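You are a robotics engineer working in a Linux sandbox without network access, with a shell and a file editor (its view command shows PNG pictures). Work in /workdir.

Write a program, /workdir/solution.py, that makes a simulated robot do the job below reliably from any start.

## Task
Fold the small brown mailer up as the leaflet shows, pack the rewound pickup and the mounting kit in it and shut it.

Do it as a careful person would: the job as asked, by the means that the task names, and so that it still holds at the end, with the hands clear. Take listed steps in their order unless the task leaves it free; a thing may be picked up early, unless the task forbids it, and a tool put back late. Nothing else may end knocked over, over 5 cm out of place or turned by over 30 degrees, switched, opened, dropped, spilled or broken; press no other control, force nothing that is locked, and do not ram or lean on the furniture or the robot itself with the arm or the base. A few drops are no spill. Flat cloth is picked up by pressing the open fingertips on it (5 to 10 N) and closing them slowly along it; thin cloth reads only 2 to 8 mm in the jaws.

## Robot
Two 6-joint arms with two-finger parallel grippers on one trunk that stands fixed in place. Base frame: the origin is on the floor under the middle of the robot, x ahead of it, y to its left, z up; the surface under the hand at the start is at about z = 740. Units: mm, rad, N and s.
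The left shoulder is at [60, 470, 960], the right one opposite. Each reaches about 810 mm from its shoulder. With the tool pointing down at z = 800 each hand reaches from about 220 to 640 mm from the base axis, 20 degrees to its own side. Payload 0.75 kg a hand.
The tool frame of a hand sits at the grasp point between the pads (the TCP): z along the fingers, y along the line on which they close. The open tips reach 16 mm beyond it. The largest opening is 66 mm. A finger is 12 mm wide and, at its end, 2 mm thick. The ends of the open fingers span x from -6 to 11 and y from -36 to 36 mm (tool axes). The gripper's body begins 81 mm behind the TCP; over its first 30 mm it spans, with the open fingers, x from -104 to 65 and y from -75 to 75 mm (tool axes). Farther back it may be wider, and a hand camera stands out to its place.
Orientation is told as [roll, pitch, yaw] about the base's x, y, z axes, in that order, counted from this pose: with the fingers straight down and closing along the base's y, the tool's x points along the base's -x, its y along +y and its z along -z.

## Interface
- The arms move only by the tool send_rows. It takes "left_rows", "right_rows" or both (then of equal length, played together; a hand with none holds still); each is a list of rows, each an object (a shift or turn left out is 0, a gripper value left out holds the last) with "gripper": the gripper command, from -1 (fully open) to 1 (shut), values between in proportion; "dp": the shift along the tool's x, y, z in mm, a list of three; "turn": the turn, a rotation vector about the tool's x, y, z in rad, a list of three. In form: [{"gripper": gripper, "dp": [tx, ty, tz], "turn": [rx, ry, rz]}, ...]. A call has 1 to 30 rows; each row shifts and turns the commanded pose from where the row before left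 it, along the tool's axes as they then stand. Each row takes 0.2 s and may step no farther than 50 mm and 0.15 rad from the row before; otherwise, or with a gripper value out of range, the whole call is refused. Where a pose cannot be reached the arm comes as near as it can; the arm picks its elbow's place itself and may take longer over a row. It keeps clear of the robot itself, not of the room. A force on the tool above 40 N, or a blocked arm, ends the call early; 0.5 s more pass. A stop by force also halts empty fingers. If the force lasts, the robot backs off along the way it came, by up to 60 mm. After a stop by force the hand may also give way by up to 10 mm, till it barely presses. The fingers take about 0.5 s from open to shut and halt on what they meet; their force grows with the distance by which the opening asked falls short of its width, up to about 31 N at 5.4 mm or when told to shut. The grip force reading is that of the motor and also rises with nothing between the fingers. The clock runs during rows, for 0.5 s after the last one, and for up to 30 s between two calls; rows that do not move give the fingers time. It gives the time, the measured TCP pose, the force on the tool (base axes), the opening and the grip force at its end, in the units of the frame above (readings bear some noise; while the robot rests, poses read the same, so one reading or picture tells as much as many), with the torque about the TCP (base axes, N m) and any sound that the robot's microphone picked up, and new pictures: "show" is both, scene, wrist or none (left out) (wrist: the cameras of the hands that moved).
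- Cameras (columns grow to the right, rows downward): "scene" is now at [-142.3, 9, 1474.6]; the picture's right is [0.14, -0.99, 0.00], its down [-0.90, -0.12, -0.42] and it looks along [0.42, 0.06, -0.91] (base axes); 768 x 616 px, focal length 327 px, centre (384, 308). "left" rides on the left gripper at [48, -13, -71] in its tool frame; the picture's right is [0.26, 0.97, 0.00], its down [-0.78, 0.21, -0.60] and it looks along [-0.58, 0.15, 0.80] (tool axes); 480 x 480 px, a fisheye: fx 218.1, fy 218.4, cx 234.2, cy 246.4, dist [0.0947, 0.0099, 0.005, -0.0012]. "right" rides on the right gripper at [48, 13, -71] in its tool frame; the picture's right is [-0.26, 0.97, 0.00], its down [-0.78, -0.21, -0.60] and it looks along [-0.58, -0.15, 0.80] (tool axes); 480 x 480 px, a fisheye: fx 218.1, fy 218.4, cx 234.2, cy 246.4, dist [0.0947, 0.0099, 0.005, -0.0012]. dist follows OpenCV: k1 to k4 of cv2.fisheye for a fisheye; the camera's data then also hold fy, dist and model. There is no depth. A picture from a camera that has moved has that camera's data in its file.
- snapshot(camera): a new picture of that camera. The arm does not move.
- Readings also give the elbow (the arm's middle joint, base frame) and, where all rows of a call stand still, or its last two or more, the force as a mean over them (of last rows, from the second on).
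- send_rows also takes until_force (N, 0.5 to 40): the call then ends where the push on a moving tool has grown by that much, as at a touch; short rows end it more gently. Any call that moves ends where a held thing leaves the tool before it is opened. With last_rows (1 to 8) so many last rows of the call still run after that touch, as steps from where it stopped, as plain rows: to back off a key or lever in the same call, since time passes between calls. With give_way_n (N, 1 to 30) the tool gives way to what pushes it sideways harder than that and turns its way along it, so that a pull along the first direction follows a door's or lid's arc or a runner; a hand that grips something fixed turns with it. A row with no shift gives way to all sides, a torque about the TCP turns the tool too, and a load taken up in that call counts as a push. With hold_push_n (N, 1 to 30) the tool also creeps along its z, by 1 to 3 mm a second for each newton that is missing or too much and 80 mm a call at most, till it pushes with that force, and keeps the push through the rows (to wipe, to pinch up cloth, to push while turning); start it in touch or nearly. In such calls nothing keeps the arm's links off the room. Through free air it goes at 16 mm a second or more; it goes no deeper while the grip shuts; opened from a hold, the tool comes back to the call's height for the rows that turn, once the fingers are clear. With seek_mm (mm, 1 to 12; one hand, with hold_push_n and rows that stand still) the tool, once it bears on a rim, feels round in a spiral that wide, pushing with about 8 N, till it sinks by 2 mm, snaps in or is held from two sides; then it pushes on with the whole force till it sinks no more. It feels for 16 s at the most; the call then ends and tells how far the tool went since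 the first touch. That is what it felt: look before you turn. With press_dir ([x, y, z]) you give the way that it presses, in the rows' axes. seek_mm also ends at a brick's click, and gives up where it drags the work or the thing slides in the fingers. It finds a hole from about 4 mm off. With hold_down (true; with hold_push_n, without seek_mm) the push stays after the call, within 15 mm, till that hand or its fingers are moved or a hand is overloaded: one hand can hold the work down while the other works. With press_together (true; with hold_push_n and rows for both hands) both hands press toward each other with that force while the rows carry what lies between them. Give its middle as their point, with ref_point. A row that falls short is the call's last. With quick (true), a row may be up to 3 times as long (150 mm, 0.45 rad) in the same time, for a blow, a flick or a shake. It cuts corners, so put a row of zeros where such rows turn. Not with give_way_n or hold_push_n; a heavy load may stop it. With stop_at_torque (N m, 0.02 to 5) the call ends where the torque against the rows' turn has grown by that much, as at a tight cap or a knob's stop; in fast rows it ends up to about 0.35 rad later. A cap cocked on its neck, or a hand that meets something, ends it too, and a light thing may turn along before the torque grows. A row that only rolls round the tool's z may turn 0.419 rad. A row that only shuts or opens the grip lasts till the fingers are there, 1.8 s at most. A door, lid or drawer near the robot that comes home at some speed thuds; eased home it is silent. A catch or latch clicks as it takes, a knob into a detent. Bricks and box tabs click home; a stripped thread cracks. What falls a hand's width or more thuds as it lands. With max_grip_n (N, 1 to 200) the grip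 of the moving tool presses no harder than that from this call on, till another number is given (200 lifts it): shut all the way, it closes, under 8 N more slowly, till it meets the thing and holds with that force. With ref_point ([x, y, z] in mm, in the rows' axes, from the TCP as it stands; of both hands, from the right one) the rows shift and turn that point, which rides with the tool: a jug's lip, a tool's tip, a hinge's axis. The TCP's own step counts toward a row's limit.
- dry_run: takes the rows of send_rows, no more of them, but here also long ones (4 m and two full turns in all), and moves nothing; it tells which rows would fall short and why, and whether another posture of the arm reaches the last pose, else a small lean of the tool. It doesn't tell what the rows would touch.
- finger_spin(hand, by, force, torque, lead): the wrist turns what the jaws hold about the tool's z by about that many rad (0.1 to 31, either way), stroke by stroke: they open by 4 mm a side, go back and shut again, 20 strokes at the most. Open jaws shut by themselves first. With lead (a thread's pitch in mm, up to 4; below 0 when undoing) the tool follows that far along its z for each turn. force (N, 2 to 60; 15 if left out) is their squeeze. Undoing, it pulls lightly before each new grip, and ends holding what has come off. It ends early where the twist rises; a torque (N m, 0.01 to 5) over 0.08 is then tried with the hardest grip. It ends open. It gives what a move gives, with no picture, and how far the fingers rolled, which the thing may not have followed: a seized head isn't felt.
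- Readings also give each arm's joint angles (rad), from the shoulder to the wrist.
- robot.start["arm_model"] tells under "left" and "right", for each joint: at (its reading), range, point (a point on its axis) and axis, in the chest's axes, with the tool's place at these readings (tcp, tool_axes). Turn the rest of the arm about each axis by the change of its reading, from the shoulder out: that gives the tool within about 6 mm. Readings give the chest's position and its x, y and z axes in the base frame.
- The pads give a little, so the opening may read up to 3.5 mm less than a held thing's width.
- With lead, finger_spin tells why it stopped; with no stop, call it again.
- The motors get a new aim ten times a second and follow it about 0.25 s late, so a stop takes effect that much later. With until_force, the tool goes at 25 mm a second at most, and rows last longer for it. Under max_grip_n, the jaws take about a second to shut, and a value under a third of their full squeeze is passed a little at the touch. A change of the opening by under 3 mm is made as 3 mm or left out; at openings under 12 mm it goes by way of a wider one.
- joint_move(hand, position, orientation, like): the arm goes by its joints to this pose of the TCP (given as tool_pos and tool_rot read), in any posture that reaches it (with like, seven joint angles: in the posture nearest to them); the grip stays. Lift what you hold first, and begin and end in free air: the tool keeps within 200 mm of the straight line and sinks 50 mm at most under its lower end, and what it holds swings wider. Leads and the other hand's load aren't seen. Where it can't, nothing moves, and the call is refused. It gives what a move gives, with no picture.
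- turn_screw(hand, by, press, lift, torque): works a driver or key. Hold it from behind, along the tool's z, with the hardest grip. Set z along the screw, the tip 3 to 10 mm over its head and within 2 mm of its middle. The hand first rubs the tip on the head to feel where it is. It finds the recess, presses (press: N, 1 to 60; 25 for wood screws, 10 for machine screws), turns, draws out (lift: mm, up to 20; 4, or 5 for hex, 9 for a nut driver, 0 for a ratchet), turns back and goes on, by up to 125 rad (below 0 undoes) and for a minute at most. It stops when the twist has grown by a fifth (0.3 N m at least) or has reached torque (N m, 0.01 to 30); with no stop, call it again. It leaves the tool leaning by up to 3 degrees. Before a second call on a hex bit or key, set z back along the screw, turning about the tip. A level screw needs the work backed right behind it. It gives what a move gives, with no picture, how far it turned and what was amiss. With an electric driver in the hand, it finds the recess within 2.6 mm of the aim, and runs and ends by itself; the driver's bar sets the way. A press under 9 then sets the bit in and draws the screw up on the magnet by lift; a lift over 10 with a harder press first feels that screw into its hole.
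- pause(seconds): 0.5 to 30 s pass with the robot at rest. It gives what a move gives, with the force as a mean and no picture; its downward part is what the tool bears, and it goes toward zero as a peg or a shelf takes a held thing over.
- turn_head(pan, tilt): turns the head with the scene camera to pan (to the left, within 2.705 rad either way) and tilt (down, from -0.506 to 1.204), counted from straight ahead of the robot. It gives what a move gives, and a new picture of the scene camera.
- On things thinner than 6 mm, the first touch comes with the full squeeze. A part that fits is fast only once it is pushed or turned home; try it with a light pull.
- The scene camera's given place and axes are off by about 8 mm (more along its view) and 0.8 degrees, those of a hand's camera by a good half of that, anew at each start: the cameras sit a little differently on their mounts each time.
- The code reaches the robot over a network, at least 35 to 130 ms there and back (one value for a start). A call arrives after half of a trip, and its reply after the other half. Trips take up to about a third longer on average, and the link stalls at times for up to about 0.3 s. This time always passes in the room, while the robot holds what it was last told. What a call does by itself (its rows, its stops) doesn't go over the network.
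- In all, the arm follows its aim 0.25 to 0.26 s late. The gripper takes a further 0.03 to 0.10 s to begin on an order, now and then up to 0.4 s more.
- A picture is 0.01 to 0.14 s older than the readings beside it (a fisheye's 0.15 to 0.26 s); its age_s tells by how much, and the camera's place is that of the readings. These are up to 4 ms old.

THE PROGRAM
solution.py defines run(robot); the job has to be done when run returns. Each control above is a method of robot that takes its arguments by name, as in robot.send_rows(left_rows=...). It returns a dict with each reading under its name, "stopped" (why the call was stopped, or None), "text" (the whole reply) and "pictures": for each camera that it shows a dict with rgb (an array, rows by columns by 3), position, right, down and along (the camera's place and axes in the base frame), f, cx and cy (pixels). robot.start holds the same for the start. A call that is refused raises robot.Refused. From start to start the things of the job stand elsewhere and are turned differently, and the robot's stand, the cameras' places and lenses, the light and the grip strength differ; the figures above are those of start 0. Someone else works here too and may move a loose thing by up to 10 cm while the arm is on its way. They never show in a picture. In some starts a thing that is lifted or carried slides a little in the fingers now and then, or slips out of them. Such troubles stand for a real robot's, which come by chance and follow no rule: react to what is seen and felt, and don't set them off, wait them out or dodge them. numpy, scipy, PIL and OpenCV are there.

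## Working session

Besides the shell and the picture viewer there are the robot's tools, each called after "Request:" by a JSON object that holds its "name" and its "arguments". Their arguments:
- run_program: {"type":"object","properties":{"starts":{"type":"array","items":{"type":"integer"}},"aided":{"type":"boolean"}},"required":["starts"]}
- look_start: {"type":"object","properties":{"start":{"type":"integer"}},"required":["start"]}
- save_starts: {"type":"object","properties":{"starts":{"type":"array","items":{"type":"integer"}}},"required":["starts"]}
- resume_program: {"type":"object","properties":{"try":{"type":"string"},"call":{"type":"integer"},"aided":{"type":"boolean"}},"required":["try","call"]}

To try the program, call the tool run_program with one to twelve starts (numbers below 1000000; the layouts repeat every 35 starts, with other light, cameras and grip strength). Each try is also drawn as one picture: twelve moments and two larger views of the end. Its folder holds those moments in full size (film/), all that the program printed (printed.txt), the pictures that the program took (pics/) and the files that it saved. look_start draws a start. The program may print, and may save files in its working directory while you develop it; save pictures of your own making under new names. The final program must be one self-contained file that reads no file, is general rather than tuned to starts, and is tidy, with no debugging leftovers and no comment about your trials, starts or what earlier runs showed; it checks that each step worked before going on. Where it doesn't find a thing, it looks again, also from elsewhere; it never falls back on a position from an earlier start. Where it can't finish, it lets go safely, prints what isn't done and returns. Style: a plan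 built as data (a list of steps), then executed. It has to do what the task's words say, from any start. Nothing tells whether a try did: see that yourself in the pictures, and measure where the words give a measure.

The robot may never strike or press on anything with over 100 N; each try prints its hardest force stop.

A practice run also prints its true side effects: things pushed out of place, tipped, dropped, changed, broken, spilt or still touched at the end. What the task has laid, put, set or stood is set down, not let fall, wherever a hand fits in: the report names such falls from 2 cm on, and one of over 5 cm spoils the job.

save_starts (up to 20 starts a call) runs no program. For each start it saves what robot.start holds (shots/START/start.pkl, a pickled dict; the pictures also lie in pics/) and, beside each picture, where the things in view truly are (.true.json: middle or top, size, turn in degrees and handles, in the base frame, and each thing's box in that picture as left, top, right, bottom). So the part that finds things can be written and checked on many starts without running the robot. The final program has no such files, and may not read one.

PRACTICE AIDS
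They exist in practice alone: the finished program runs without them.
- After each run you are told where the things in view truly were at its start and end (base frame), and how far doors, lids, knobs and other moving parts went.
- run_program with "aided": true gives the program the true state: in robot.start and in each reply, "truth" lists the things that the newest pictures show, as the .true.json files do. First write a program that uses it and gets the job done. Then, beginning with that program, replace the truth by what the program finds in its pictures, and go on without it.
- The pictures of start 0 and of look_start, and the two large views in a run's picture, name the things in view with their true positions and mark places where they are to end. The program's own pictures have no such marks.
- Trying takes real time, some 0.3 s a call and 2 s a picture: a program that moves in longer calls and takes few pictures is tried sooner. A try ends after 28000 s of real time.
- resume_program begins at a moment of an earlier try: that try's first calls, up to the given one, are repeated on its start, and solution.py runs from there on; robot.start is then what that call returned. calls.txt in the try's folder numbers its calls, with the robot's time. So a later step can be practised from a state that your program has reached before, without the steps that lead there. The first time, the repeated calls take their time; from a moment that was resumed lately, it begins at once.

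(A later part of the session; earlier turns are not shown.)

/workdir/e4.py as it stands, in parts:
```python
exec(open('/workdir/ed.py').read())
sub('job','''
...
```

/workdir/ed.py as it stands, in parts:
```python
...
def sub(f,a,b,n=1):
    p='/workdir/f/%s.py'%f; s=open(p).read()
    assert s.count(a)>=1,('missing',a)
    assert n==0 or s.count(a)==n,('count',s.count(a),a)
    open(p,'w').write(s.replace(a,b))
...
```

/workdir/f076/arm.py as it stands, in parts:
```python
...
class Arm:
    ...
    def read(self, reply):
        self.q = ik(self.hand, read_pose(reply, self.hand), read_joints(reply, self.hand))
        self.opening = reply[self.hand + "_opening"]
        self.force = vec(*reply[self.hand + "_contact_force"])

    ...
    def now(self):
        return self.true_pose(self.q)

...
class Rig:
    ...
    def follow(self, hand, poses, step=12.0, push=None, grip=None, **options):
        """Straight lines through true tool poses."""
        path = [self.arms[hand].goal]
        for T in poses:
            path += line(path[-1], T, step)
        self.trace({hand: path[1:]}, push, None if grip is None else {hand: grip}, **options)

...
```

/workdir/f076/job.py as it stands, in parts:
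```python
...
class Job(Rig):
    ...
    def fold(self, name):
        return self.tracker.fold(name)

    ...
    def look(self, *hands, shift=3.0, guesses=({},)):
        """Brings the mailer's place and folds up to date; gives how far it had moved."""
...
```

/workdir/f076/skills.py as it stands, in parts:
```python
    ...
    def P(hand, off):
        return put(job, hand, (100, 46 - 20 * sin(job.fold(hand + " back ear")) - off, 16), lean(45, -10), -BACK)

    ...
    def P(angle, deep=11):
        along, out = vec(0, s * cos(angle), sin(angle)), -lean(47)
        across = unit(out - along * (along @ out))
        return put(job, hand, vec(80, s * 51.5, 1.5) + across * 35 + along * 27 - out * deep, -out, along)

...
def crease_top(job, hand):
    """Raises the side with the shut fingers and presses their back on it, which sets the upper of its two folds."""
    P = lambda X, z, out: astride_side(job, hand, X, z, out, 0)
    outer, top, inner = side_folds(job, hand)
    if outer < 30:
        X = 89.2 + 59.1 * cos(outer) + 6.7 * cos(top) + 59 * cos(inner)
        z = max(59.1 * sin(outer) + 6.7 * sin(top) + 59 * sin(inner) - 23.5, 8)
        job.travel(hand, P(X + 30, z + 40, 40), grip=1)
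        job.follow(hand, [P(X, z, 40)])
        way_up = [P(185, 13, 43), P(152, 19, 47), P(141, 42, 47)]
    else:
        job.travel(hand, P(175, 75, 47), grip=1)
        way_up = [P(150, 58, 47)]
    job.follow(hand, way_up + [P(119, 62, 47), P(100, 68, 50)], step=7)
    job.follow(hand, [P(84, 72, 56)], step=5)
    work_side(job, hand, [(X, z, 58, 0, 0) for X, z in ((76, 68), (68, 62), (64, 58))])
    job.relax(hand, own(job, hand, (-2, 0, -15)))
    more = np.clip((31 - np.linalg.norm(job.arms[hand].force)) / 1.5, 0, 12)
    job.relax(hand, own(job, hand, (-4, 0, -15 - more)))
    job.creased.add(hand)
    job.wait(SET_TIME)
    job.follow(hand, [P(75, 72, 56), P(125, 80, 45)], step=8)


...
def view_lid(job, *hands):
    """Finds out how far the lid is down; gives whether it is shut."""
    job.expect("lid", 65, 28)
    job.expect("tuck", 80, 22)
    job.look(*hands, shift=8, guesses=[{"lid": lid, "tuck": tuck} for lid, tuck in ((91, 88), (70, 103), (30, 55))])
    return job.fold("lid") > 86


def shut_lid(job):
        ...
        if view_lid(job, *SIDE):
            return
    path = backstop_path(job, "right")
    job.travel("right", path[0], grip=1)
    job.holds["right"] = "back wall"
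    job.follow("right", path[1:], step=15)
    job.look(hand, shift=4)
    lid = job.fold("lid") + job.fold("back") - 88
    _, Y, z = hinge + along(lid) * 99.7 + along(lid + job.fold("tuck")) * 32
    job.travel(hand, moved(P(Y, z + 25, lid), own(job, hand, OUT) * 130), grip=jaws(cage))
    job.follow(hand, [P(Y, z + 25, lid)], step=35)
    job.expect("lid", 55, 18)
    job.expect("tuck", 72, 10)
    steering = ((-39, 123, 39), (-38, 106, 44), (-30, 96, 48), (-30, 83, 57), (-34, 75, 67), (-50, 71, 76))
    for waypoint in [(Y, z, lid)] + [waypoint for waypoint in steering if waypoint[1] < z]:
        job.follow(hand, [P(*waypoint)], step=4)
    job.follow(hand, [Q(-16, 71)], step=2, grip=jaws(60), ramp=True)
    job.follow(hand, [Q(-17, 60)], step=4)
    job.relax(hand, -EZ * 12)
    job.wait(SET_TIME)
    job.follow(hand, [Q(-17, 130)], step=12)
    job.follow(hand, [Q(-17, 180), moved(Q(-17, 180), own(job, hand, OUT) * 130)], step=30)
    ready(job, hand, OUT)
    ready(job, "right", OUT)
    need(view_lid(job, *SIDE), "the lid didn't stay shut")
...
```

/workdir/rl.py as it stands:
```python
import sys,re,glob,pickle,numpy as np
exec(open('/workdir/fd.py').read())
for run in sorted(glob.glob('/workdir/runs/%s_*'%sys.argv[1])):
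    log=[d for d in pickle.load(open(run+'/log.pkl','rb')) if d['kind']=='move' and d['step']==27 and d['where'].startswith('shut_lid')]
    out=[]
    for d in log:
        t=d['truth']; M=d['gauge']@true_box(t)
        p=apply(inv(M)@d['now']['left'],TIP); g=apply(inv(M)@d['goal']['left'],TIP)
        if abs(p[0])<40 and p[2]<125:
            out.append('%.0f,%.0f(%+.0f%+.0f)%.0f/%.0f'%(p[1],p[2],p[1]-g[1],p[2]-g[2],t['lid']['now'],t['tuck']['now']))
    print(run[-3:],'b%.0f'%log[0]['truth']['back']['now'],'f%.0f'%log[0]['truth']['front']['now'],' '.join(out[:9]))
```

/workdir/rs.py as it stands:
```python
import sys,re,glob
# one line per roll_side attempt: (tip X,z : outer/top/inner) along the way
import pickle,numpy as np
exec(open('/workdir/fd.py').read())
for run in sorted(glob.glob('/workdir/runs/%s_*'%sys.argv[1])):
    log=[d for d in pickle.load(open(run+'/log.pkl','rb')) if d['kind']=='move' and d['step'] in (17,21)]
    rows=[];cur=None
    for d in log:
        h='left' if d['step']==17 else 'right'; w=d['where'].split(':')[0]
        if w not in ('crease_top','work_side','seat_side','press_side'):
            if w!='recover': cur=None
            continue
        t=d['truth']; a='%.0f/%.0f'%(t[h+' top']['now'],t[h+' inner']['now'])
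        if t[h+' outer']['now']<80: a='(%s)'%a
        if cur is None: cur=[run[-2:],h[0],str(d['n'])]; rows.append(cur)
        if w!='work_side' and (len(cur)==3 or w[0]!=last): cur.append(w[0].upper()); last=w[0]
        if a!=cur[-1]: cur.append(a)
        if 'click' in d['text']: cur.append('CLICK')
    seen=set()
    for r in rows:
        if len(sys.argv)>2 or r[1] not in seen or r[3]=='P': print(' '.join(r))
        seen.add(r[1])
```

```bash
cd /workdir && for s in 101 107 109; do grep -E 'scoop:1[58]' runs/076_start$s/out.txt | grep -E 'ri=|li=' | cut -c1-100; echo; done; sed -n 362,372p f/skills.py
```

```text
  415 scoop:15 l at -182 -19 19 err -10 2 -5 F -11 -1 -10 op 44 | li=8 lt=8 | 379 16 -93 
  416 scoop:15 l at -180 -19 25 err -11 2 -4 F -10 -4 -8 op 44 | li=11 lt=11 | 379 15 -93 
  417 scoop:15 l at -176 -19 32 err -11 2 -3 F -11 -2 -7 op 44 | li=15 lt=14 | 379 15 -93 
  418 scoop:15 l at -171 -19 41 err -11 3 -1 F -12 -4 -4 op 44 | li=25 | 379 15 -93 
  419 scoop:15 l at -163 -18 48 err -10 4 -0 F -14 -6 1 op 44 | li=43 lt=8 | 379 15 -93 
  420 scoop:15 l at -154 -18 54 err -8 4 1 F -16 -10 10 op 44 | li=61 lt=2 | 380 14 -93 
  421 scoop:15 l at -140 -18 60 err -2 3 5 F -12 -10 9 op 43 | li=77 | 380 14 -93 
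  422 scoop:18 l at -143 -19 85 err -3 2 -2 F -0 -2 -10 op 42 | li=36 | 379 14 -93 
  509 scoop:15 r at 182 -20 12 err 10 2 -6 F 9 2 -8 op 44 | ri=3 rt=3 | 379 47 -91 
  510 scoop:15 r at 180 -20 19 err 9 2 -5 F 11 -1 -7 op 44 | ri=8 rt=8 | 379 47 -91 
  511 scoop:15 r at 179 -20 25 err 10 2 -4 F 13 -1 -7 op 44 | ri=11 rt=11 | 379 47 -91 
  512 scoop:15 r at 174 -22 33 err 10 2 -3 F 15 -3 -5 op 44 | ri=17 rt=14 | 380 47 -91 
  513 scoop:15 r at 162 -22 44 err 3 2 1 F 8 -2 -6 op 43 | ri=38 | 380 47 -91 
  514 scoop:15 r at 153 -25 48 err 0 -1 -1 F 15 -9 2 op 43 | ri=42 ro=6 | 380 47 -91 
  515 scoop:15 r at 145 -24 52 err 1 -0 -0 F 15 -11 2 op 43 | ri=47 | 380 47 -91 
  516 scoop:15 r at 135 -24 55 err -1 -0 -0 F 16 -11 3 op 43 | ri=55 ro=10 | 380 47 -91 
  517 scoop:18 r at 137 -23 86 err -1 1 -1 F 2 -1 -8 op 42 | ri=24 ro=3 rt=-0 | 380 47 -91 

  355 scoop:15 l at -183 -22 14 err -8 0 -4 F -7 -1 -10 op 43 | li=3 lt=3 | 383 6 -91 
  356 scoop:15 l at -182 -21 18 err -8 1 -5 F -9 1 -8 op 43 | li=5 lt=5 | 383 6 -91 
  357 scoop:15 l at -180 -22 25 err -8 1 -4 F -10 -0 -8 op 43 | li=11 lo=-0 lt=11 | 383 6 -91 
  358 scoop:15 l at -176 -23 32 err -9 1 -4 F -10 -3 -8 op 43 | li=15 lt=14 | 383 6 -91 
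  359 scoop:15 l at -170 -22 42 err -7 2 -1 F -12 -4 -4 op 44 | li=26 | 384 6 -91 
  360 scoop:15 l at -160 -22 51 err -4 2 2 F -10 -4 -1 op 43 | li=44 lt=10 | 384 5 -91 
  361 scoop:15 l at -153 -22 54 err -5 2 1 F -16 -11 11 op 43 | li=58 lt=5 | 384 5 -91 
  362 scoop:15 l at -140 -22 60 err -0 2 5 F -11 -10 10 op 42 | li=75 | 384 5 -91 
  363 scoop:18 l at -142 -25 87 err 1 -0 -1 F 0 -0 -9 op 42 | li=35 lt=0 | 384 5 -91 
  452 scoop:15 r at 182 -23 12 err 10 3 -6 F 9 1 -9 op 43 | ri=4 rt=4 | 385 45 -89 
  453 scoop:15 r at 181 -23 17 err 10 4 -6 F 7 2 -8 op 43 | ri=8 rt=8 | 386 45 -89 
  454 scoop:15 r at 178 -23 26 err 10 4 -4 F 12 -2 -6 op 43 | ri=12 rt=12 | 386 45 -89 
  455 scoop:15 r at 175 -22 33 err 10 4 -3 F 13 -2 -6 op 43 | ri=17 rt=14 | 386 45 -89 
  456 scoop:15 r at 165 -21 43 err 5 5 1 F 8 -0 -6 op 42 | ri=35 | 386 46 -89 
  457 scoop:15 r at 156 -23 49 err 3 3 1 F 15 -9 4 op 42 | ri=45 | 386 46 -89 
  458 scoop:15 r at 146 -25 52 err 1 2 -1 F 14 -10 2 op 42 | ri=51 ro=7 | 386 46 -89 
  459 scoop:15 r at 138 -24 55 err 2 2 -0 F 15 -11 2 op 42 | ri=54 ro=10 | 386 46 -89 
  460 scoop:18 r at 140 -26 86 err 1 0 -1 F 1 -1 -9 op 42 | ri=25 ro=2 rt=-1 | 386 46 -89 

  347 scoop:15 l at -182 -21 15 err -8 2 -3 F -9 -3 -9 op 43 | li=4 lt=4 | 382 7 -88 
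  349 scoop:15 l at -178 -21 27 err -8 2 -3 F -9 -3 -8 op 43 | li=12 lt=12 | 382 7 -88 
  350 scoop:15 l at -174 -21 34 err -8 2 -2 F -10 -2 -8 op 43 | li=16 lt=15 | 382 7 -88 
  351 scoop:15 l at -167 -21 43 err -6 2 1 F -9 -3 -5 op 43 | li=28 | 382 7 -88 
  352 scoop:15 l at -160 -21 50 err -6 2 1 F -16 -11 5 op 43 | li=39 | 382 7 -88 
  353 scoop:15 l at -149 -21 56 err -3 2 3 F -15 -11 6 op 42 | li=56 lt=10 | 382 7 -88 
  354 scoop:15 l at -138 -21 59 err -1 2 4 F -14 -12 8 op 42 | li=70 | 382 7 -88 
  355 scoop:18 l at -141 -22 87 err -1 1 -0 F -1 -1 -9 op 42 | li=32 lt=2 | 382 7 -88 
  445 scoop:15 r at 183 -22 11 err 10 2 -7 F 10 1 -9 op 44 | ri=3 rt=4 | 384 47 -91 
  446 scoop:15 r at 181 -22 17 err 10 2 -7 F 11 0 -8 op 44 | ri=8 rt=8 | 384 47 -91 
  447 scoop:15 r at 180 -22 23 err 11 3 -6 F 12 -1 -7 op 44 | ri=11 rt=10 | 384 47 -91 
  448 scoop:15 r at 176 -23 31 err 11 3 -5 F 13 -2 -5 op 44 | ri=15 rt=14 | 384 47 -90 
  449 scoop:15 r at 163 -23 43 err 3 4 0 F 5 -1 -6 op 43 | ri=37 | 384 47 -90 
  450 scoop:15 r at 156 -24 47 err 2 3 -1 F 14 -9 4 op 42 | ri=45 | 384 47 -90 
  452 scoop:15 r at 137 -26 54 err 1 1 -1 F 15 -9 2 op 42 | ri=54 ro=10 | 384 47 -90 
  453 scoop:18 r at 140 -25 85 err -0 1 -3 F 1 -0 -9 op 42 | ri=23 ro=3 rt=-1 | 384 47 -90 

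    job.look(hand)


def scoop(job, hand, edge, radius, x):
    """The outer finger presses on a flap's cut edge and takes it up by friction; gives the angle it should keep."""
    arm, grip, press = job.arms[hand], 42, 11 + job.attempt
    P = lambda offset, opening=grip: at_edge(job, hand, edge, x, offset, opening)
    outward = lambda t: OUT * cos(t) + UP * sin(t)
    arc = lambda t, less: outward(t) * (radius - less) - OUT * radius
    job.follow(hand, [P(UP * height + OUT * 5, 66) for height in (10, -2)], step=4)
    job.relax(hand, -EZ * 4)
```

```bash
cd /workdir && cat > /tmp/e.py <<'E'
exec(open('/workdir/ed.py').read())
sub('skills',"way_up = [P(185, 13, 43), P(152, 19, 47), P(141, 42, 47)]","way_up = [P(185, min(z, 11), 43), P(168, 5, 46), P(156, 5, 47), P(152, 19, 47), P(141, 42, 47)]")
sub('skills','''    job.look(*hands, shift=8, guesses=[{"lid": lid, "tuck": tuck} for lid, tuck in ((91, 88), (70, 103), (30, 55))])
''','''    states = ((91, 88), (70, 103), (53, 52), (30, 55))
    job.look(*hands, shift=8, guesses=[{"lid": lid, "tuck": tuck} for lid, tuck in states])
''')
sub('skills','''    _, Y, z = hinge + along(lid) * 99.7 + along(lid + job.fold("tuck")) * 32
''','''    _, Y, z = hinge + along(lid) * 99.7 + along(lid + min(job.fold("tuck"), 65)) * 32
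''')
sub('skills','''    steering = ((-39, 123, 39), (-38, 106, 44), (-30, 96, 48), (-30, 83, 57), (-34, 75, 67), (-50, 71, 76))
    for waypoint in [(Y, z, lid)] + [waypoint for waypoint in steering if waypoint[1] < z]:
        job.follow(hand, [P(*waypoint)], step=4)
''','''    for waypoint in [(Y, z, lid)] + [waypoint for waypoint in ((-39, 123, 39), (-38, 106, 44)) if waypoint[1] < z]:
        job.follow(hand, [P(*waypoint)], step=4)
    for inward in (1, 5, 9):
        for Y, z, lid in ((-30, 96, 48), (-30, 83, 57), (-34, 75, 67)):
            job.follow(hand, [P(Y + inward, z, lid)], step=4)
        if job.arms[hand].now()[2, 3] - job.arms[hand].goal[2, 3] < 11.5:
            break
    job.follow(hand, [P(-50, 71, 76)], step=4)
''')
E
python3 /tmp/e.py && grep -n "def shut_lid" -A48 f/skills.py | head -60; ./mk -r 076_start110 21 -s 22
```

```text
838:def shut_lid(job):
839-    """With one hand behind the box, the other cages the lid's front corner and steers the flap inside."""
840-    hand, hinge, cage = "left", vec(-26, 51, 60.4), 41
841-    along, normal = lambda t: vec(0, -sin(t), cos(t)), lambda t: vec(0, cos(t), sin(t))
842-
843-    def P(Y, z, lid):
844-        tip = vec(hinge[0], Y, z)
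845-        tilt = next((t for t in range(60) if (tip + normal(t) * cage - hinge) @ normal(lid) > 0), 60)
846-        return put(job, hand, tip, lean(max(8, 18 - tilt / 2), -tilt), OUT, -BACK, cage)
847-
848-    Q = lambda Y, z: put(job, hand, (hinge[0], Y, z), lean(12, -8), OUT, BACK, 60)
849-    ready(job, "right", -OUT)
850-    if job.attempt:
851-        ready(job, hand, OUT)
852-        if view_lid(job, *SIDE):
853-            return
854-    path = backstop_path(job, "right")
855-    job.travel("right", path[0], grip=1)
856-    job.holds["right"] = "back wall"
857-    job.follow("right", path[1:], step=15)
858-    job.look(hand, shift=4)
859-    lid = job.fold("lid") + job.fold("back") - 88
860-    _, Y, z = hinge + along(lid) * 99.7 + along(lid + min(job.fold("tuck"), 65)) * 32
861-    job.travel(hand, moved(P(Y, z + 25, lid), own(job, hand, OUT) * 130), grip=jaws(cage))
862-    job.follow(hand, [P(Y, z + 25, lid)], step=35)
863-    job.expect("lid", 55, 18)
864-    job.expect("tuck", 72, 10)
865-    for waypoint in [(Y, z, lid)] + [waypoint for waypoint in ((-39, 123, 39), (-38, 106, 44)) if waypoint[1] < z]:
866-        job.follow(hand, [P(*waypoint)], step=4)
867-    for inward in (1, 5, 9):
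868-        for Y, z, lid in ((-30, 96, 48), (-30, 83, 57), (-34, 75, 67)):
869-            job.follow(hand, [P(Y + inward, z, lid)], step=4)
870-        if job.arms[hand].now()[2, 3] - job.arms[hand].goal[2, 3] < 11.5:
871-            break
872-    job.follow(hand, [P(-50, 71, 76)], step=4)
873-    job.follow(hand, [Q(-16, 71)], step=2, grip=jaws(60), ramp=True)
874-    job.follow(hand, [Q(-17, 60)], step=4)
875-    job.relax(hand, -EZ * 12)
876-    job.wait(SET_TIME)
877-    job.follow(hand, [Q(-17, 130)], step=12)
878-    job.follow(hand, [Q(-17, 180), moved(Q(-17, 180), own(job, hand, OUT) * 130)], step=30)
879-    ready(job, hand, OUT)
880-    ready(job, "right", OUT)
881-    need(view_lid(job, *SIDE), "the lid didn't stay shut")
882-
883-
884-def clear_boards_place(job):
885-    """Pushes the shut box to the left, out of the board's way."""
886-    hand = "right"
resume 076_start110 477
```

```bash
cd /workdir && ./mk -r 076_start110 21 -r 076_start105 27; cat mk
```

```text
resume 076_start110 477
resume 076_start105 596
#!/usr/bin/env python3
"""mk [final] [-r RUN_startN STEP]... [-s STOP] [-a ATTEMPTS]: builds solution.py from f/; -r embeds the state before that step and prints the call for resume_program"""
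import sys, pickle, glob, base64, py_compile
a = sys.argv[1:]; states = []
opt = lambda k, d: int(a[a.index(k) + 1]) if k in a else d
for i in range(len(a)):
    if a[i] == '-r':
        run = sorted(glob.glob('/workdir/runs/' + a[i + 1]))[0]
        d = [d for d in pickle.load(open(run + '/log.pkl', 'rb')) if d['kind'] == 'state' and d['step'] == int(a[i + 2])][-1]
        states.append(base64.b64encode(d['state'])); print('resume', run.split('/')[-1], d['call'])
s = ''.join(open('/workdir/f/%s.py' % f).read() for f in 'kin cam model body arm track job skills plan'.split())
if 'final' not in a:
    s += open('/workdir/f/dev.py').read() + '\nSTATE = %r\nSTOP, ATTEMPTS = %d, %d\n' % (states, opt('-s', 99), opt('-a', 3))
open('/workdir/solution.py', 'w').write(s); py_compile.compile('/workdir/solution.py', doraise=True)
```

Request:
{"name": "resume_program", "arguments": {"try": "076_start110", "call": 477, "aided": true}}

```text
start 110: the program ran to its end; ended at 1252 s after 201 calls; force stops 0; side effects: none; picture: runs/077_start110/film.png
truly, at the start (base frame, mm): small brown mailer middle [289.0, 170.0, 741.0], turned -96.0 degrees; rewound pickup middle [319.0, -257.0, 756.0], turned -25.0 degrees; small brown mailer inside top [293.0, 169.0, 743.0], turned -96.0 degrees; mounting kit middle [353.0, -183.0, 756.0], turned -25.0 degrees; small brown mailer left back ear middle [379.0, 263.0, 741.0], turned to 0.0 degrees (shut 90.0, open 0.0); small brown mailer back wall middle [369.0, 161.0, 741.0], turned to -0.0 degrees (shut 90.0, open 0.0); small brown mailer left outer wall middle [301.0, 282.0, 741.0], turned to -0.0 degrees (shut 90.0, open 0.0); small brown mailer left lid wing middle [458.0, 245.0, 741.0], turned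 to 0.0 degrees (shut 90.0, open 0.0); small brown mailer lid middle [448.0, 152.0, 741.0], turned to -0.0 degrees (shut 90.0, open 0.0); small brown mailer left wall top middle [304.0, 315.0, 741.0], turned to -0.0 degrees (shut 90.0, open 0.0); small brown mailer left inner wall middle [308.0, 346.0, 741.0], turned to -0.0 degrees (shut 90.0, open 0.0); small brown mailer right back ear middle [357.0, 59.0, 741.0], turned to 0.0 degrees (shut 90.0, open 0.0); small brown mailer left front ear middle [221.0, 280.0, 741.0], turned to -0.0 degrees (shut 90.0, open 0.0); small brown mailer front wall middle [208.0, 178.0, 741.0], turned to 0.0 degrees (shut 90.0, open 0.0); small brown mailer right lid wing middle [438.0, 59.0, 741.0], turned to 0.0 degrees (shut 90.0, open 0.0); small brown mailer tuck flap middle [523.0, 144.0, 741.0], turned to -0.0 degrees (shut 90.0, open 0.0)
truly, at the end (base frame, mm): order board middle [338.0, -214.0, 744.0], turned -24.0 degrees; red band t-shirt middle [627.0, -423.0, 777.0], its own corners (two of the hem, then the upper outer ends) [[686.0, -397.0, 741.0], [636.0, -444.0, 741.0], [522.0, -411.0, 745.0], [601.0, -382.0, 741.0]], the middle of its top edge [615.0, -409.0, 816.0], 16% lying open; small brown mailer left wall top middle [362.0, 95.0, 801.0], turned to 82.1 degrees (shut 90.0, open 0.0); small brown mailer left outer wall middle [362.0, 98.0, 771.0], turned to 89.6 degrees (shut 90.0, open 0.0); small brown mailer left inner wall middle [362.0, 91.0, 773.0], turned to 97.2 degrees (shut 90.0, open 0.0); blue shorts middle [664.0, 697.0, 771.0], its own corners (two of the hem, then the upper outer ends) [[631.0, 644.0, 741.0], [731.0, 605.0, 741.0], [733.0, 781.0, 741.0], [602.0, 724.0, 742.0]], the middle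 of its top edge [579.0, 782.0, 741.0], 20% lying open; small brown mailer right wall top middle [359.0, -66.0, 801.0], turned to 85.9 degrees (shut 90.0, open 0.0)
truly, parts that move: small brown mailer left back ear turns from 90 (shut) to 0 (open) degrees: 0 at the start, -36.7 to 145.8 on the way, 89.5 at the end; small brown mailer back wall turns from 90 (shut) to 0 (open) degrees: -0 at the start, -0 to 146 on the way, 91.2 at the end; small brown mailer left outer wall turns from 90 (shut) to 0 (open) degrees: -0 at the start, -0 to 90.6 on the way, 89.6 at the end; small brown mailer left lid wing turns from 90 (shut) to 0 (open) degrees: 0 at the start, 0 to 154.8 on the way, 91.8 at the end; small brown mailer lid turns from 90 (shut) to 0 (open) degrees: -0 at the start, -2.7 to 91.5 on the way, 91.5 at the end; small brown mailer left wall top turns from 90 (shut) to 0 (open) degrees: -0 at the start, -0.1 to 97.7 on the way, 82.1 at the end; small brown mailer left inner wall turns from 90 (shut) to 0 (open) degrees: -0 at the start, -0 to 108.1 on the way, 97.2 at the end; small brown mailer right back ear turns from 90 (shut) to 0 (open) degrees: 0 at the start, -26.4 to 152.8 on the way, 89.4 at the end
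```

Request:
{"name": "resume_program", "arguments": {"try": "076_start105", "call": 596, "aided": true}}

```text
start 105: the program ran to its end; ended at 1169 s after 60 calls; force stops 0; side effects: none; picture: runs/078_start105/film.png
truly, at the start (base frame, mm): small brown mailer middle [365.0, 230.0, 741.0], turned -84.0 degrees; rewound pickup middle [447.0, -158.0, 756.0], turned 76.0 degrees; small brown mailer inside top [369.0, 231.0, 743.0], turned -84.0 degrees; mounting kit middle [368.0, -138.0, 756.0], turned 76.0 degrees; small brown mailer left back ear middle [433.0, 341.0, 741.0], turned to 0.0 degrees (shut 90.0, open 0.0); small brown mailer left outer wall middle [353.0, 343.0, 741.0], turned to -0.0 degrees (shut 90.0, open 0.0); small brown mailer left lid wing middle [514.0, 341.0, 741.0], turned to 0.0 degrees (shut 90.0, open 0.0); small brown mailer back wall middle [446.0, 239.0, 741.0], turned to -0.0 degrees (shut 90.0, open 0.0); small brown mailer left wall top middle [349.0, 375.0, 741.0], turned to -0.0 degrees (shut 90.0, open 0.0); small brown mailer left inner wall middle [345.0, 407.0, 741.0], turned to -0.0 degrees (shut 90.0, open 0.0); small brown mailer lid middle [525.0, 248.0, 741.0], turned to -0.0 degrees (shut 90.0, open 0.0); small brown mailer left front ear middle [275.0, 323.0, 741.0], turned to -0.0 degrees (shut 90.0, open 0.0); order board middle [404.0, -147.0, 744.0], turned 76.0 degrees; small brown mailer front wall middle [285.0, 221.0, 741.0], turned to 0.0 degrees (shut 90.0, open 0.0); small brown mailer tuck flap middle [600.0, 256.0, 741.0], turned to -0.0 degrees (shut 90.0, open 0.0); small brown mailer right back ear middle [456.0, 137.0, 741.0], turned to 0.0 degrees (shut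 90.0, open 0.0)
truly, at the end (base frame, mm): small brown mailer inside top [368.0, 70.0, 743.0], turned -92.0 degrees; small brown mailer left wall top middle [367.0, 151.0, 801.0], turned to 85.5 degrees (shut 90.0, open 0.0); small brown mailer left outer wall middle [367.0, 154.0, 771.0], turned to 89.5 degrees (shut 90.0, open 0.0); small brown mailer left inner wall middle [366.0, 147.0, 772.0], turned to 93.8 degrees (shut 90.0, open 0.0); order board middle [412.0, -148.0, 744.0], turned 77.0 degrees; red band t-shirt middle [677.0, -323.0, 777.0], its own corners (two of the hem, then the upper outer ends) [[736.0, -297.0, 741.0], [686.0, -344.0, 741.0], [572.0, -311.0, 745.0], [651.0, -282.0, 741.0]], the middle of its top edge [665.0, -309.0, 816.0], 16% lying open; small brown mailer lid middle [365.0, 70.0, 798.0], turned to 91.5 degrees (shut 90.0, open 0.0)
truly, parts that move: small brown mailer left back ear turns from 90 (shut) to 0 (open) degrees: 0 at the start, -38.2 to 144 on the way, 89.5 at the end; small brown mailer left outer wall turns from 90 (shut) to 0 (open) degrees: -0 at the start, -0.1 to 91.3 on the way, 89.5 at the end; small brown mailer left lid wing turns from 90 (shut) to 0 (open) degrees: 0 at the start, 0 to 154 on the way, 91.6 at the end; small brown mailer back wall turns from 90 (shut) to 0 (open) degrees: -0 at the start, -0 to 146.3 on the way, 91.1 at the end; small brown mailer left wall top turns from 90 (shut) to 0 (open) degrees: -0 at the start, -0 to 96.3 on the way, 85.5 at the end; small brown mailer left inner wall turns from 90 (shut) to 0 (open) degrees: -0 at the start, -0 to 108.9 on the way, 93.8 at the end; small brown mailer lid turns from 90 (shut) to 0 (open) degrees: -0 at the start, -2.9 to 91.5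 on the way, 91.5 at the end; small brown mailer left front ear turns from 90 (shut) to 0 (open) degrees: -0 at the start, -39 to 145.5 on the way, 89.4 at the end
```

```bash
cd /workdir; python3 rs.py 077 all; python3 rl.py 077; python3 rl.py 078; grep -E '^(XX|!!.*force|-- END)' runs/07[78]_*/out.txt; grep -E 'crease_top| ws ' runs/077_start110/out.txt | head -12 | cut -c1-140; grep shut_lid runs/078_start105/out.txt | cut -c1-140
```

```text
10 r 481 C (1/37) (4/40) 3/39 13/49 26/68 46/55 59/51 98/38 (58/38) S (58/38) (70/43) (68/43) 60/40 63/40 76/48 84/55 89/60 76/95 80/100 CLICK 80/100 80/99
110 b91 f90 -21,112(-4+4)46/92 -16,103(-7+7)50/106 -16,91(-6+7)58/116 -19,85(-5+7)64/116 -19,84(-5+7)64/116 -25,80(+4+6)70/104 -35,69(+2+2)79/99 -35,59(+2+3)90/90 -35,57(-0-2)92/88
105 b91 f90 -25,113(-4+4)46/86 -20,103(-6+7)52/101 -21,91(-6+6)59/105 -21,90(-2+13)59/105 -21,88(-11-8)62/113 -16,97(-7+1)55/110 -17,90(-7+6)60/119 -18,85(-4+9)64/119 -28,79(+2+6)70/104
runs/077_start110/out.txt:-- END 678 t 1252.2 kit -21 7 11 0 kup 29 8 11 0
runs/078_start105/out.txt:-- END 656 t 1168.4 kit -24 8 11 0 kup 27 8 11 0
  481 crease_top:7 r at 230 5 54 err -2 3 1 F -1 2 5 op 0 | | 382 47 -90 
  482 crease_top:8 r at 201 5 14 err -0 3 1 F 5 -8 7 op 0 | | 382 47 -90 
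  483 crease_top:13 r at 99 4 69 err 0 6 1 F 9 -9 6 op 0 | rfe=88 ri=40 ro=75 rt=4 | 383 47 -89 
  484 crease_top:14 r at 83 3 72 err 0 5 0 F 9 -8 7 op 0 | ro=88 | 383 47 -89 
  488 crease_top:16 r at 61 4 65 err -1 0 -2 F 5 -8 16 op 0 | ri=51 rt=59 | 384 48 -88 
  489 crease_top:18 r at 60 4 60 err -1 -0 -4 F 8 -8 21 op 0 | ri=38 rt=98 | 384 48 -88 
  491 crease_top:21 r at 122 -2 81 err -2 3 1 F -8 11 -8 op 0 | ro=50 rt=58 | 384 48 -88 
  600 shut_lid:17 r at 196 38 106 err 1 1 -2 F 4 -15 4 op 0 | | 373 16 -91 
  601 shut_lid:19 r at 24 58 38 err -0 2 0 F -13 21 -10 op 0 | | 373 16 -91 
L 604 shut_lid:20 sl share 0.91 off 0.1 -2.5 0.7° lbe 80/90~2 lw 98/92~2 lt 80/86~4 li 105/94~4 front 95/90~1 tuck 58/52~1 rbe 81/90~2 ri 10
  605 shut_lid:23 l at -103 -13 175 err 1 -2 -0 F -1 -0 -7 op 41 | | 373 16 -91 
  606 shut_lid:24 l at 26 -12 176 err -0 -2 0 F -15 -13 -3 op 41 | | 373 16 -91 
  607 shut_lid:28 l at 27 -11 152 err 1 -1 2 F 4 1 8 op 41 | tuck=60 | 373 16 -91 
  608 shut_lid:28 l at 27 -24 126 err 2 -3 3 F 3 3 8 op 41 | lid=40 tuck=72 | 373 15 -91 
  609 shut_lid:28 l at 28 -25 113 err 3 -4 4 F 2 -0 7 op 41 | lid=46 tuck=86 | 374 15 -90 
  610 shut_lid:31 l at 29 -20 103 err 6 -6 7 F -11 -13 7 op 39 | lid=52 tuck=101 | 375 13 -90 
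  611 shut_lid:31 l at 29 -21 91 err 5 -6 6 F 7 3 16 op 43 | lid=59 tuck=105 | 376 14 -91 
  612 shut_lid:31 l at 30 -21 90 err 6 -2 13 F 2 1 17 op 44 | front=90 | 376 14 -91 
!! 613 shut_lid:31 stopped in row 2 (left hand): the held thing left the tool; the commanded pose is now the measured one []
  613 shut_lid:31 l at 30 -21 88 err 5 -11 -8 F 3 1 2 op 40 | lid=62 tuck=113 | 376 14 -91 
  615 shut_lid:31 l at 30 -16 97 err 5 -7 1 F -13 -16 3 op 43 | lid=55 | 376 14 -91 
  616 shut_lid:31 l at 29 -17 90 err 6 -7 6 F 3 -2 11 op 41 | lid=60 tuck=119 | 376 13 -91 
  617 shut_lid:31 l at 30 -18 85 err 6 -4 9 F 12 5 7 op 41 | lid=64 | 377 13 -91 
  618 shut_lid:34 l at 28 -28 79 err 1 2 6 F 16 12 -2 op 40 | lid=70 tuck=104 | 370 17 -91 
  619 shut_lid:35 l at 28 -36 67 err -2 2 -0 F -6 -1 4 op 58 | lid=81 tuck=98 | 364 18 -92 
  620 shut_lid:36 l at 28 -37 57 err -0 1 1 F 2 3 7 op 61 | lid=90 tuck=90 | 363 17 -92 
  621 shut_lid:37 l at 28 -38 55 err -0 -0 -2 F 2 2 9 op 61 | | 363 17 -92 
  623 shut_lid:39 l at 28 -38 124 err -0 1 -1 F -1 -3 -8 op 61 | | 363 17 -92 
  624 shut_lid:40 l at -100 -41 176 err 2 1 1 F 12 9 -0 op 61 | | 363 17 -92 
```

```bash
cd /workdir && cp -r f f078 && ./mk final && wc solution.py && awk 'length>120{print FILENAME": "FNR}' solution.py; grep -n '#' solution.py; cat > /tmp/un.py <<'E'
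import ast,re,collections
s=open('/workdir/solution.py').read(); t=ast.parse(s)
words=collections.Counter(re.findall(r'[A-Za-z_]\w*',s))
for n in ast.walk(t):
    if isinstance(n,(ast.FunctionDef,ast.ClassDef)) and words[n.name]<2: print('unused def',n.name)
    if isinstance(n,ast.FunctionDef):
        st={x.id for x in ast.walk(n) if isinstance(x,ast.Name) and isinstance(x.ctx,ast.Store)}|{a.arg for a in n.args.args}
        ld={x.id for x in ast.walk(n) if isinstance(x,ast.Name) and isinstance(x.ctx,ast.Load)}
        if st-ld-{'_','self'}: print(n.name,st-ld-{'_','self'})
for n in t.body:
    if isinstance(n,ast.Assign):
        for x in ast.walk(n.targets[0]):
            if isinstance(x,ast.Name) and words[x.id]<2: print('unused',x.id)
    if isinstance(n,(ast.Import,ast.ImportFrom)):
        for a in n.names:
            if words[(a.asname or a.name)]<2: print('unused import',a.name)
E
python3 /tmp/un.py; grep -n -iE 'open\(|truth|pickle|print' solution.py; sed -n 1,220p solution.py
```

```text
 1876 10485 80170 solution.py
160:# The blank in its own frame: origin under the base's middle, X to the right, Y toward the lid.
unused def run
1874:            print("Gave up: %s. Not done: %s." % (trouble, "; ".join(step[0] for step in PLAN[number:])))
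1876:    print("The mailer is folded, packed and shut.")
"""Folds a flat roll-end mailer, packs a pickup and a mounting kit in it and shuts it.

A model of the mailer's panels is fitted to the edges in the cameras' pictures. The same fit tells the mailer's place,
how far each crease is folded, and the errors of the arms and cameras. The job is the list PLAN at the end of the
file; each step checks its result and is tried again where it fails. Lengths are in mm and creases in degrees.
"""
import itertools
import math
import re
from collections import namedtuple

import cv2
import numpy as np

TABLE = 740.0
SIDE = {"left": 1.0, "right": -1.0}
UPPER = math.hypot(60.0, 300.0)
CRANK = math.atan2(60.0, 300.0)
FOREARM = 300.0
HAND = 199.8
LOW = np.array([-3.054, -1.815, 0.035, -3.054, -1.832, -3.054])
HIGH = np.array([3.054, 1.221, 3.106, 3.054, 2.199, 3.054])
EX, EY, EZ = np.eye(3)


def vec(*a):
    return np.array(a, float)


def unit(v):
    v = np.asarray(v, float)
    return v / (np.linalg.norm(v) + 1e-12)


def rot(axis, angle=1.0):
    return cv2.Rodrigues(np.asarray(axis, float) * angle)[0]


def rotvec(R):
    v = vec(R[2, 1] - R[1, 2], R[0, 2] - R[2, 0], R[1, 0] - R[0, 1]) / 2
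    s, c = np.linalg.norm(v), (np.trace(R) - 1) / 2
    if s < 1e-6 and c < 0:
        return cv2.Rodrigues(R)[0].ravel()
    return v * (math.atan2(s, c) / s) if s > 1e-12 else v


def pose(R=None, p=None):
    T = np.eye(4)
    if R is not None:
        T[:3, :3] = R
    if p is not None:
        T[:3, 3] = p
    return T


def inv(T):
    return pose(T[:3, :3].T, -T[:3, :3].T @ T[:3, 3])


def apply(T, p):
    return np.asarray(p, float) @ T[:3, :3].T + T[:3, 3]


def moved(T, shift):
    return pose(T[:3, :3], T[:3, 3] + shift)


def on_table(x, y, yaw):
    return pose(rot(EZ, yaw), (x, y, TABLE))


def wrap(a):
    return (a + math.pi) % (2 * math.pi) - math.pi


def read_pose(reply, hand):
    r, p, y = reply[hand + "_tool_rot"]
    R = rot(EZ, y) @ rot(EY, p) @ rot(EX, r) @ np.diag([-1.0, 1.0, -1.0])
    return pose(R, reply[hand + "_tool_pos"])


def read_joints(reply, hand):
    q = np.delete(np.array(reply[hand + "_joint angles"], float), 2)
    q[[0, 3, 5]] *= -SIDE[hand]
    return q


def shoulder(hand):
    return vec(60.0, 470.0 * SIDE[hand], 960.0)


def chain(hand, q):
    """The tool's pose, and each joint's axis and a point on it."""
    R1 = rot(EZ, q[0])
    s = shoulder(hand)
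    elbow = s + R1 @ vec(math.sin(q[1] + CRANK), 0, math.cos(q[1] + CRANK)) * UPPER
    R3 = R1 @ rot(EY, q[1] + q[2])
    wrist = elbow + R3[:, 2] * FOREARM
    R4 = R3 @ rot(EZ, q[3])
    R = R4 @ rot(EY, q[4]) @ rot(EZ, q[5])
    axes = np.array([EZ, R1[:, 1], R1[:, 1], R3[:, 2], R4[:, 1], R[:, 2]])
    return pose(R, wrist + R[:, 2] * HAND), axes, np.array([s, s, elbow, wrist, wrist, wrist])


def fk(hand, q):
    return chain(hand, q)[0]


def jacobian(hand, q):
    T, axes, points = chain(hand, q)
    return np.vstack([np.cross(axes, T[:3, 3] - points).T, axes.T])


def ik(hand, T, near=None):
    """Joint angles for a tool pose, elbow up; they may lie outside the joints' ranges."""
    w = T[:3, 3] - T[:3, 2] * HAND - shoulder(hand)
    r, d = math.hypot(w[0], w[1]), np.linalg.norm(w)
    bend = math.acos(np.clip((d * d - UPPER ** 2 - FOREARM ** 2) / (2 * UPPER * FOREARM), -1, 1))
    lean = math.atan2(r, w[2]) - math.atan2(FOREARM * math.sin(bend), UPPER + FOREARM * math.cos(bend))
    q = np.zeros(6)
    q[:3] = math.atan2(w[1], w[0]), lean - CRANK, bend + CRANK
    M = (rot(EZ, q[0]) @ rot(EY, q[1] + q[2])).T @ T[:3, :3]
    q[3:] = math.atan2(M[1, 2], M[0, 2]), math.acos(np.clip(M[2, 2], -1, 1)), math.atan2(M[2, 1], -M[2, 0])
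    if near is not None:
        q[5] = near[5] + wrap(q[5] - near[5])
    return q


class View:
    """A picture with its camera; T places the camera (x right, y down, z along)."""

    def __init__(self, pic):
        self.rgb = np.ascontiguousarray(pic["rgb"])
        U, _, Vt = np.linalg.svd(np.column_stack([pic["right"], pic["down"], pic["along"]]))
        self.T = pose(U @ Vt, pic["position"])
        self.f = vec(pic["f"], pic.get("fy", pic["f"]))
        self.c = vec(pic["cx"], pic["cy"])
        self.dist = pic.get("dist")

    def pixels(self, P):
        """Pixels of points given in the camera's own frame."""
        P = np.asarray(P, float)
        if self.dist is None:
            return P[..., :2] / np.maximum(P[..., 2:], 1e-3) * self.f + self.c
        r = np.hypot(P[..., 0], P[..., 1]) + 1e-9
        a = np.minimum(np.arctan2(r, P[..., 2]), 1.6)
        k, s = self.dist, a * a
        a = a * (1 + s * (k[0] + s * (k[1] + s * (k[2] + s * k[3]))))
        return P[..., :2] * (a / r)[..., None] * self.f + self.c

    def project(self, P, T=None):
        return self.pixels(apply(inv(self.T if T is None else T), P))

    def within(self, uv):
        size = vec(*self.rgb.shape[1::-1])
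        inside = ((uv > 5) & (uv < size - 6)).all(-1)
        return inside if self.dist is None else inside & (np.linalg.norm(uv - self.c, axis=-1) < 250)


# The blank in its own frame: origin under the base's middle, X to the right, Y toward the lid.
CARD = 3.0


def mirrored(half):
    return half + [(-x, y) for x, y in half[::-1]]


def cut_out():
    """name: (parent, point on the crease, crease axis, outline)."""
    notch = [(10 * math.cos(a), -110.3 + 10 * math.sin(a)) for a in np.radians([0, 30, 60])]
    corner = [(47 + 19 * math.cos(a), 242.5 + 19 * math.sin(a)) for a in np.radians([0, 22, 45, 68, 90])]
    panels = {
        "base": (None, (0, 0), (1, 0), mirrored([(83.2, -51.5), (83.2, 51.5)])),
        "front": ("base", (0, -51.5), (-1, 0), mirrored(notch[::-1] + [(80, -110.3), (80, -51.5)])),
        "back": ("base", (0, 51.5), (1, 0), mirrored([(80, 51.5), (80, 110.4)])),
        "lid": ("back", (0, 110.4), (1, 0), mirrored([(72, 110.4), (72, 210.1)])),
        "tuck": ("lid", (0, 210.1), (1, 0), mirrored([(66, 210.1)] + corner)),
    }
    ear = [(80, 54.2), (122, 54.2), (126, 58), (126, 92), (102, 106.2), (80, 107.6)]
    wing = [(72, 113), (79, 113.6), (88, 118), (97, 124.5), (107, 135.5), (114, 145), (120.3, 155),
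            (120.3, 185), (72, 202)]
    for side, s in (("left", -1), ("right", 1)):
        for name, parent, x, outline in (
                ("outer", "base", 83.2, [(83.2, -52.3), (141.6, -52.3), (141.6, 52.3), (83.2, 52.3)]),
                ("top", side + " outer", 142.3, [(141.6, -48.3), (149, -48.3), (149, 48.3), (141.6, 48.3)]),
                ("inner", side + " top", 149, [(149, -48.3), (205.7, -45.3), (205.7, 45.3), (149, 48.3)]),
                ("back ear", "back", 80, ear),
                ("front ear", "front", 80, [(x, -y) for x, y in ear[::-1]]),
                ("wing", "lid", 72, wing)):
            panels[side + " " + name] = (parent, (s * x, 0), (0, -s), [(s * x, y) for x, y in outline[::s]])
    return panels


PANELS = cut_out()


def hull_boxes(hand, opening):
    """The gripper as boxes in the tool frame: (low corner, high corner)."""
    y = 13 * -SIDE[hand]
    boxes = [((-36, -75, -111), (18, 75, -81)), ((-30, -32, -215), (26, 32, -111)), ((-104, -22, -140), (-30, 22, -94)),
             ((18, y - 11, -100), (65, y + 11, -68))]
    for s in (-1, 1):
        for h0, h1 in ((0, 8), (8, 20), (20, 35), (35, 55), (55, 75), (75, 97)):
            h = (h0 + h1) / 2
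            ys = sorted((s * opening / 2, s * (opening / 2 + min(1.5 + .44 * h, 40))))
            boxes.append(((-2.6 - .13 * h, ys[0], 16 - h1), (8.4 + .2 * h, ys[1], 16 - h0)))
    return np.array(boxes, float)


def hull_corners(hand):
    return np.array([corner for box in hull_boxes(hand, 66)[:4] for corner in itertools.product(*box.T)])


def frames(M, folds):
    """Where each panel of the flat blank lies, for its creases' angles in degrees."""
    F = {}
    for (name, (parent, point, axis, _)), angle in zip(PANELS.items(), folds):
        p, R = vec(*point, CARD / 2), rot(vec(*axis, 0), math.radians(angle))
        F[name] = F[parent] @ pose(R, p - R @ p) if parent else M
    return np.array(list(F.values()))
```

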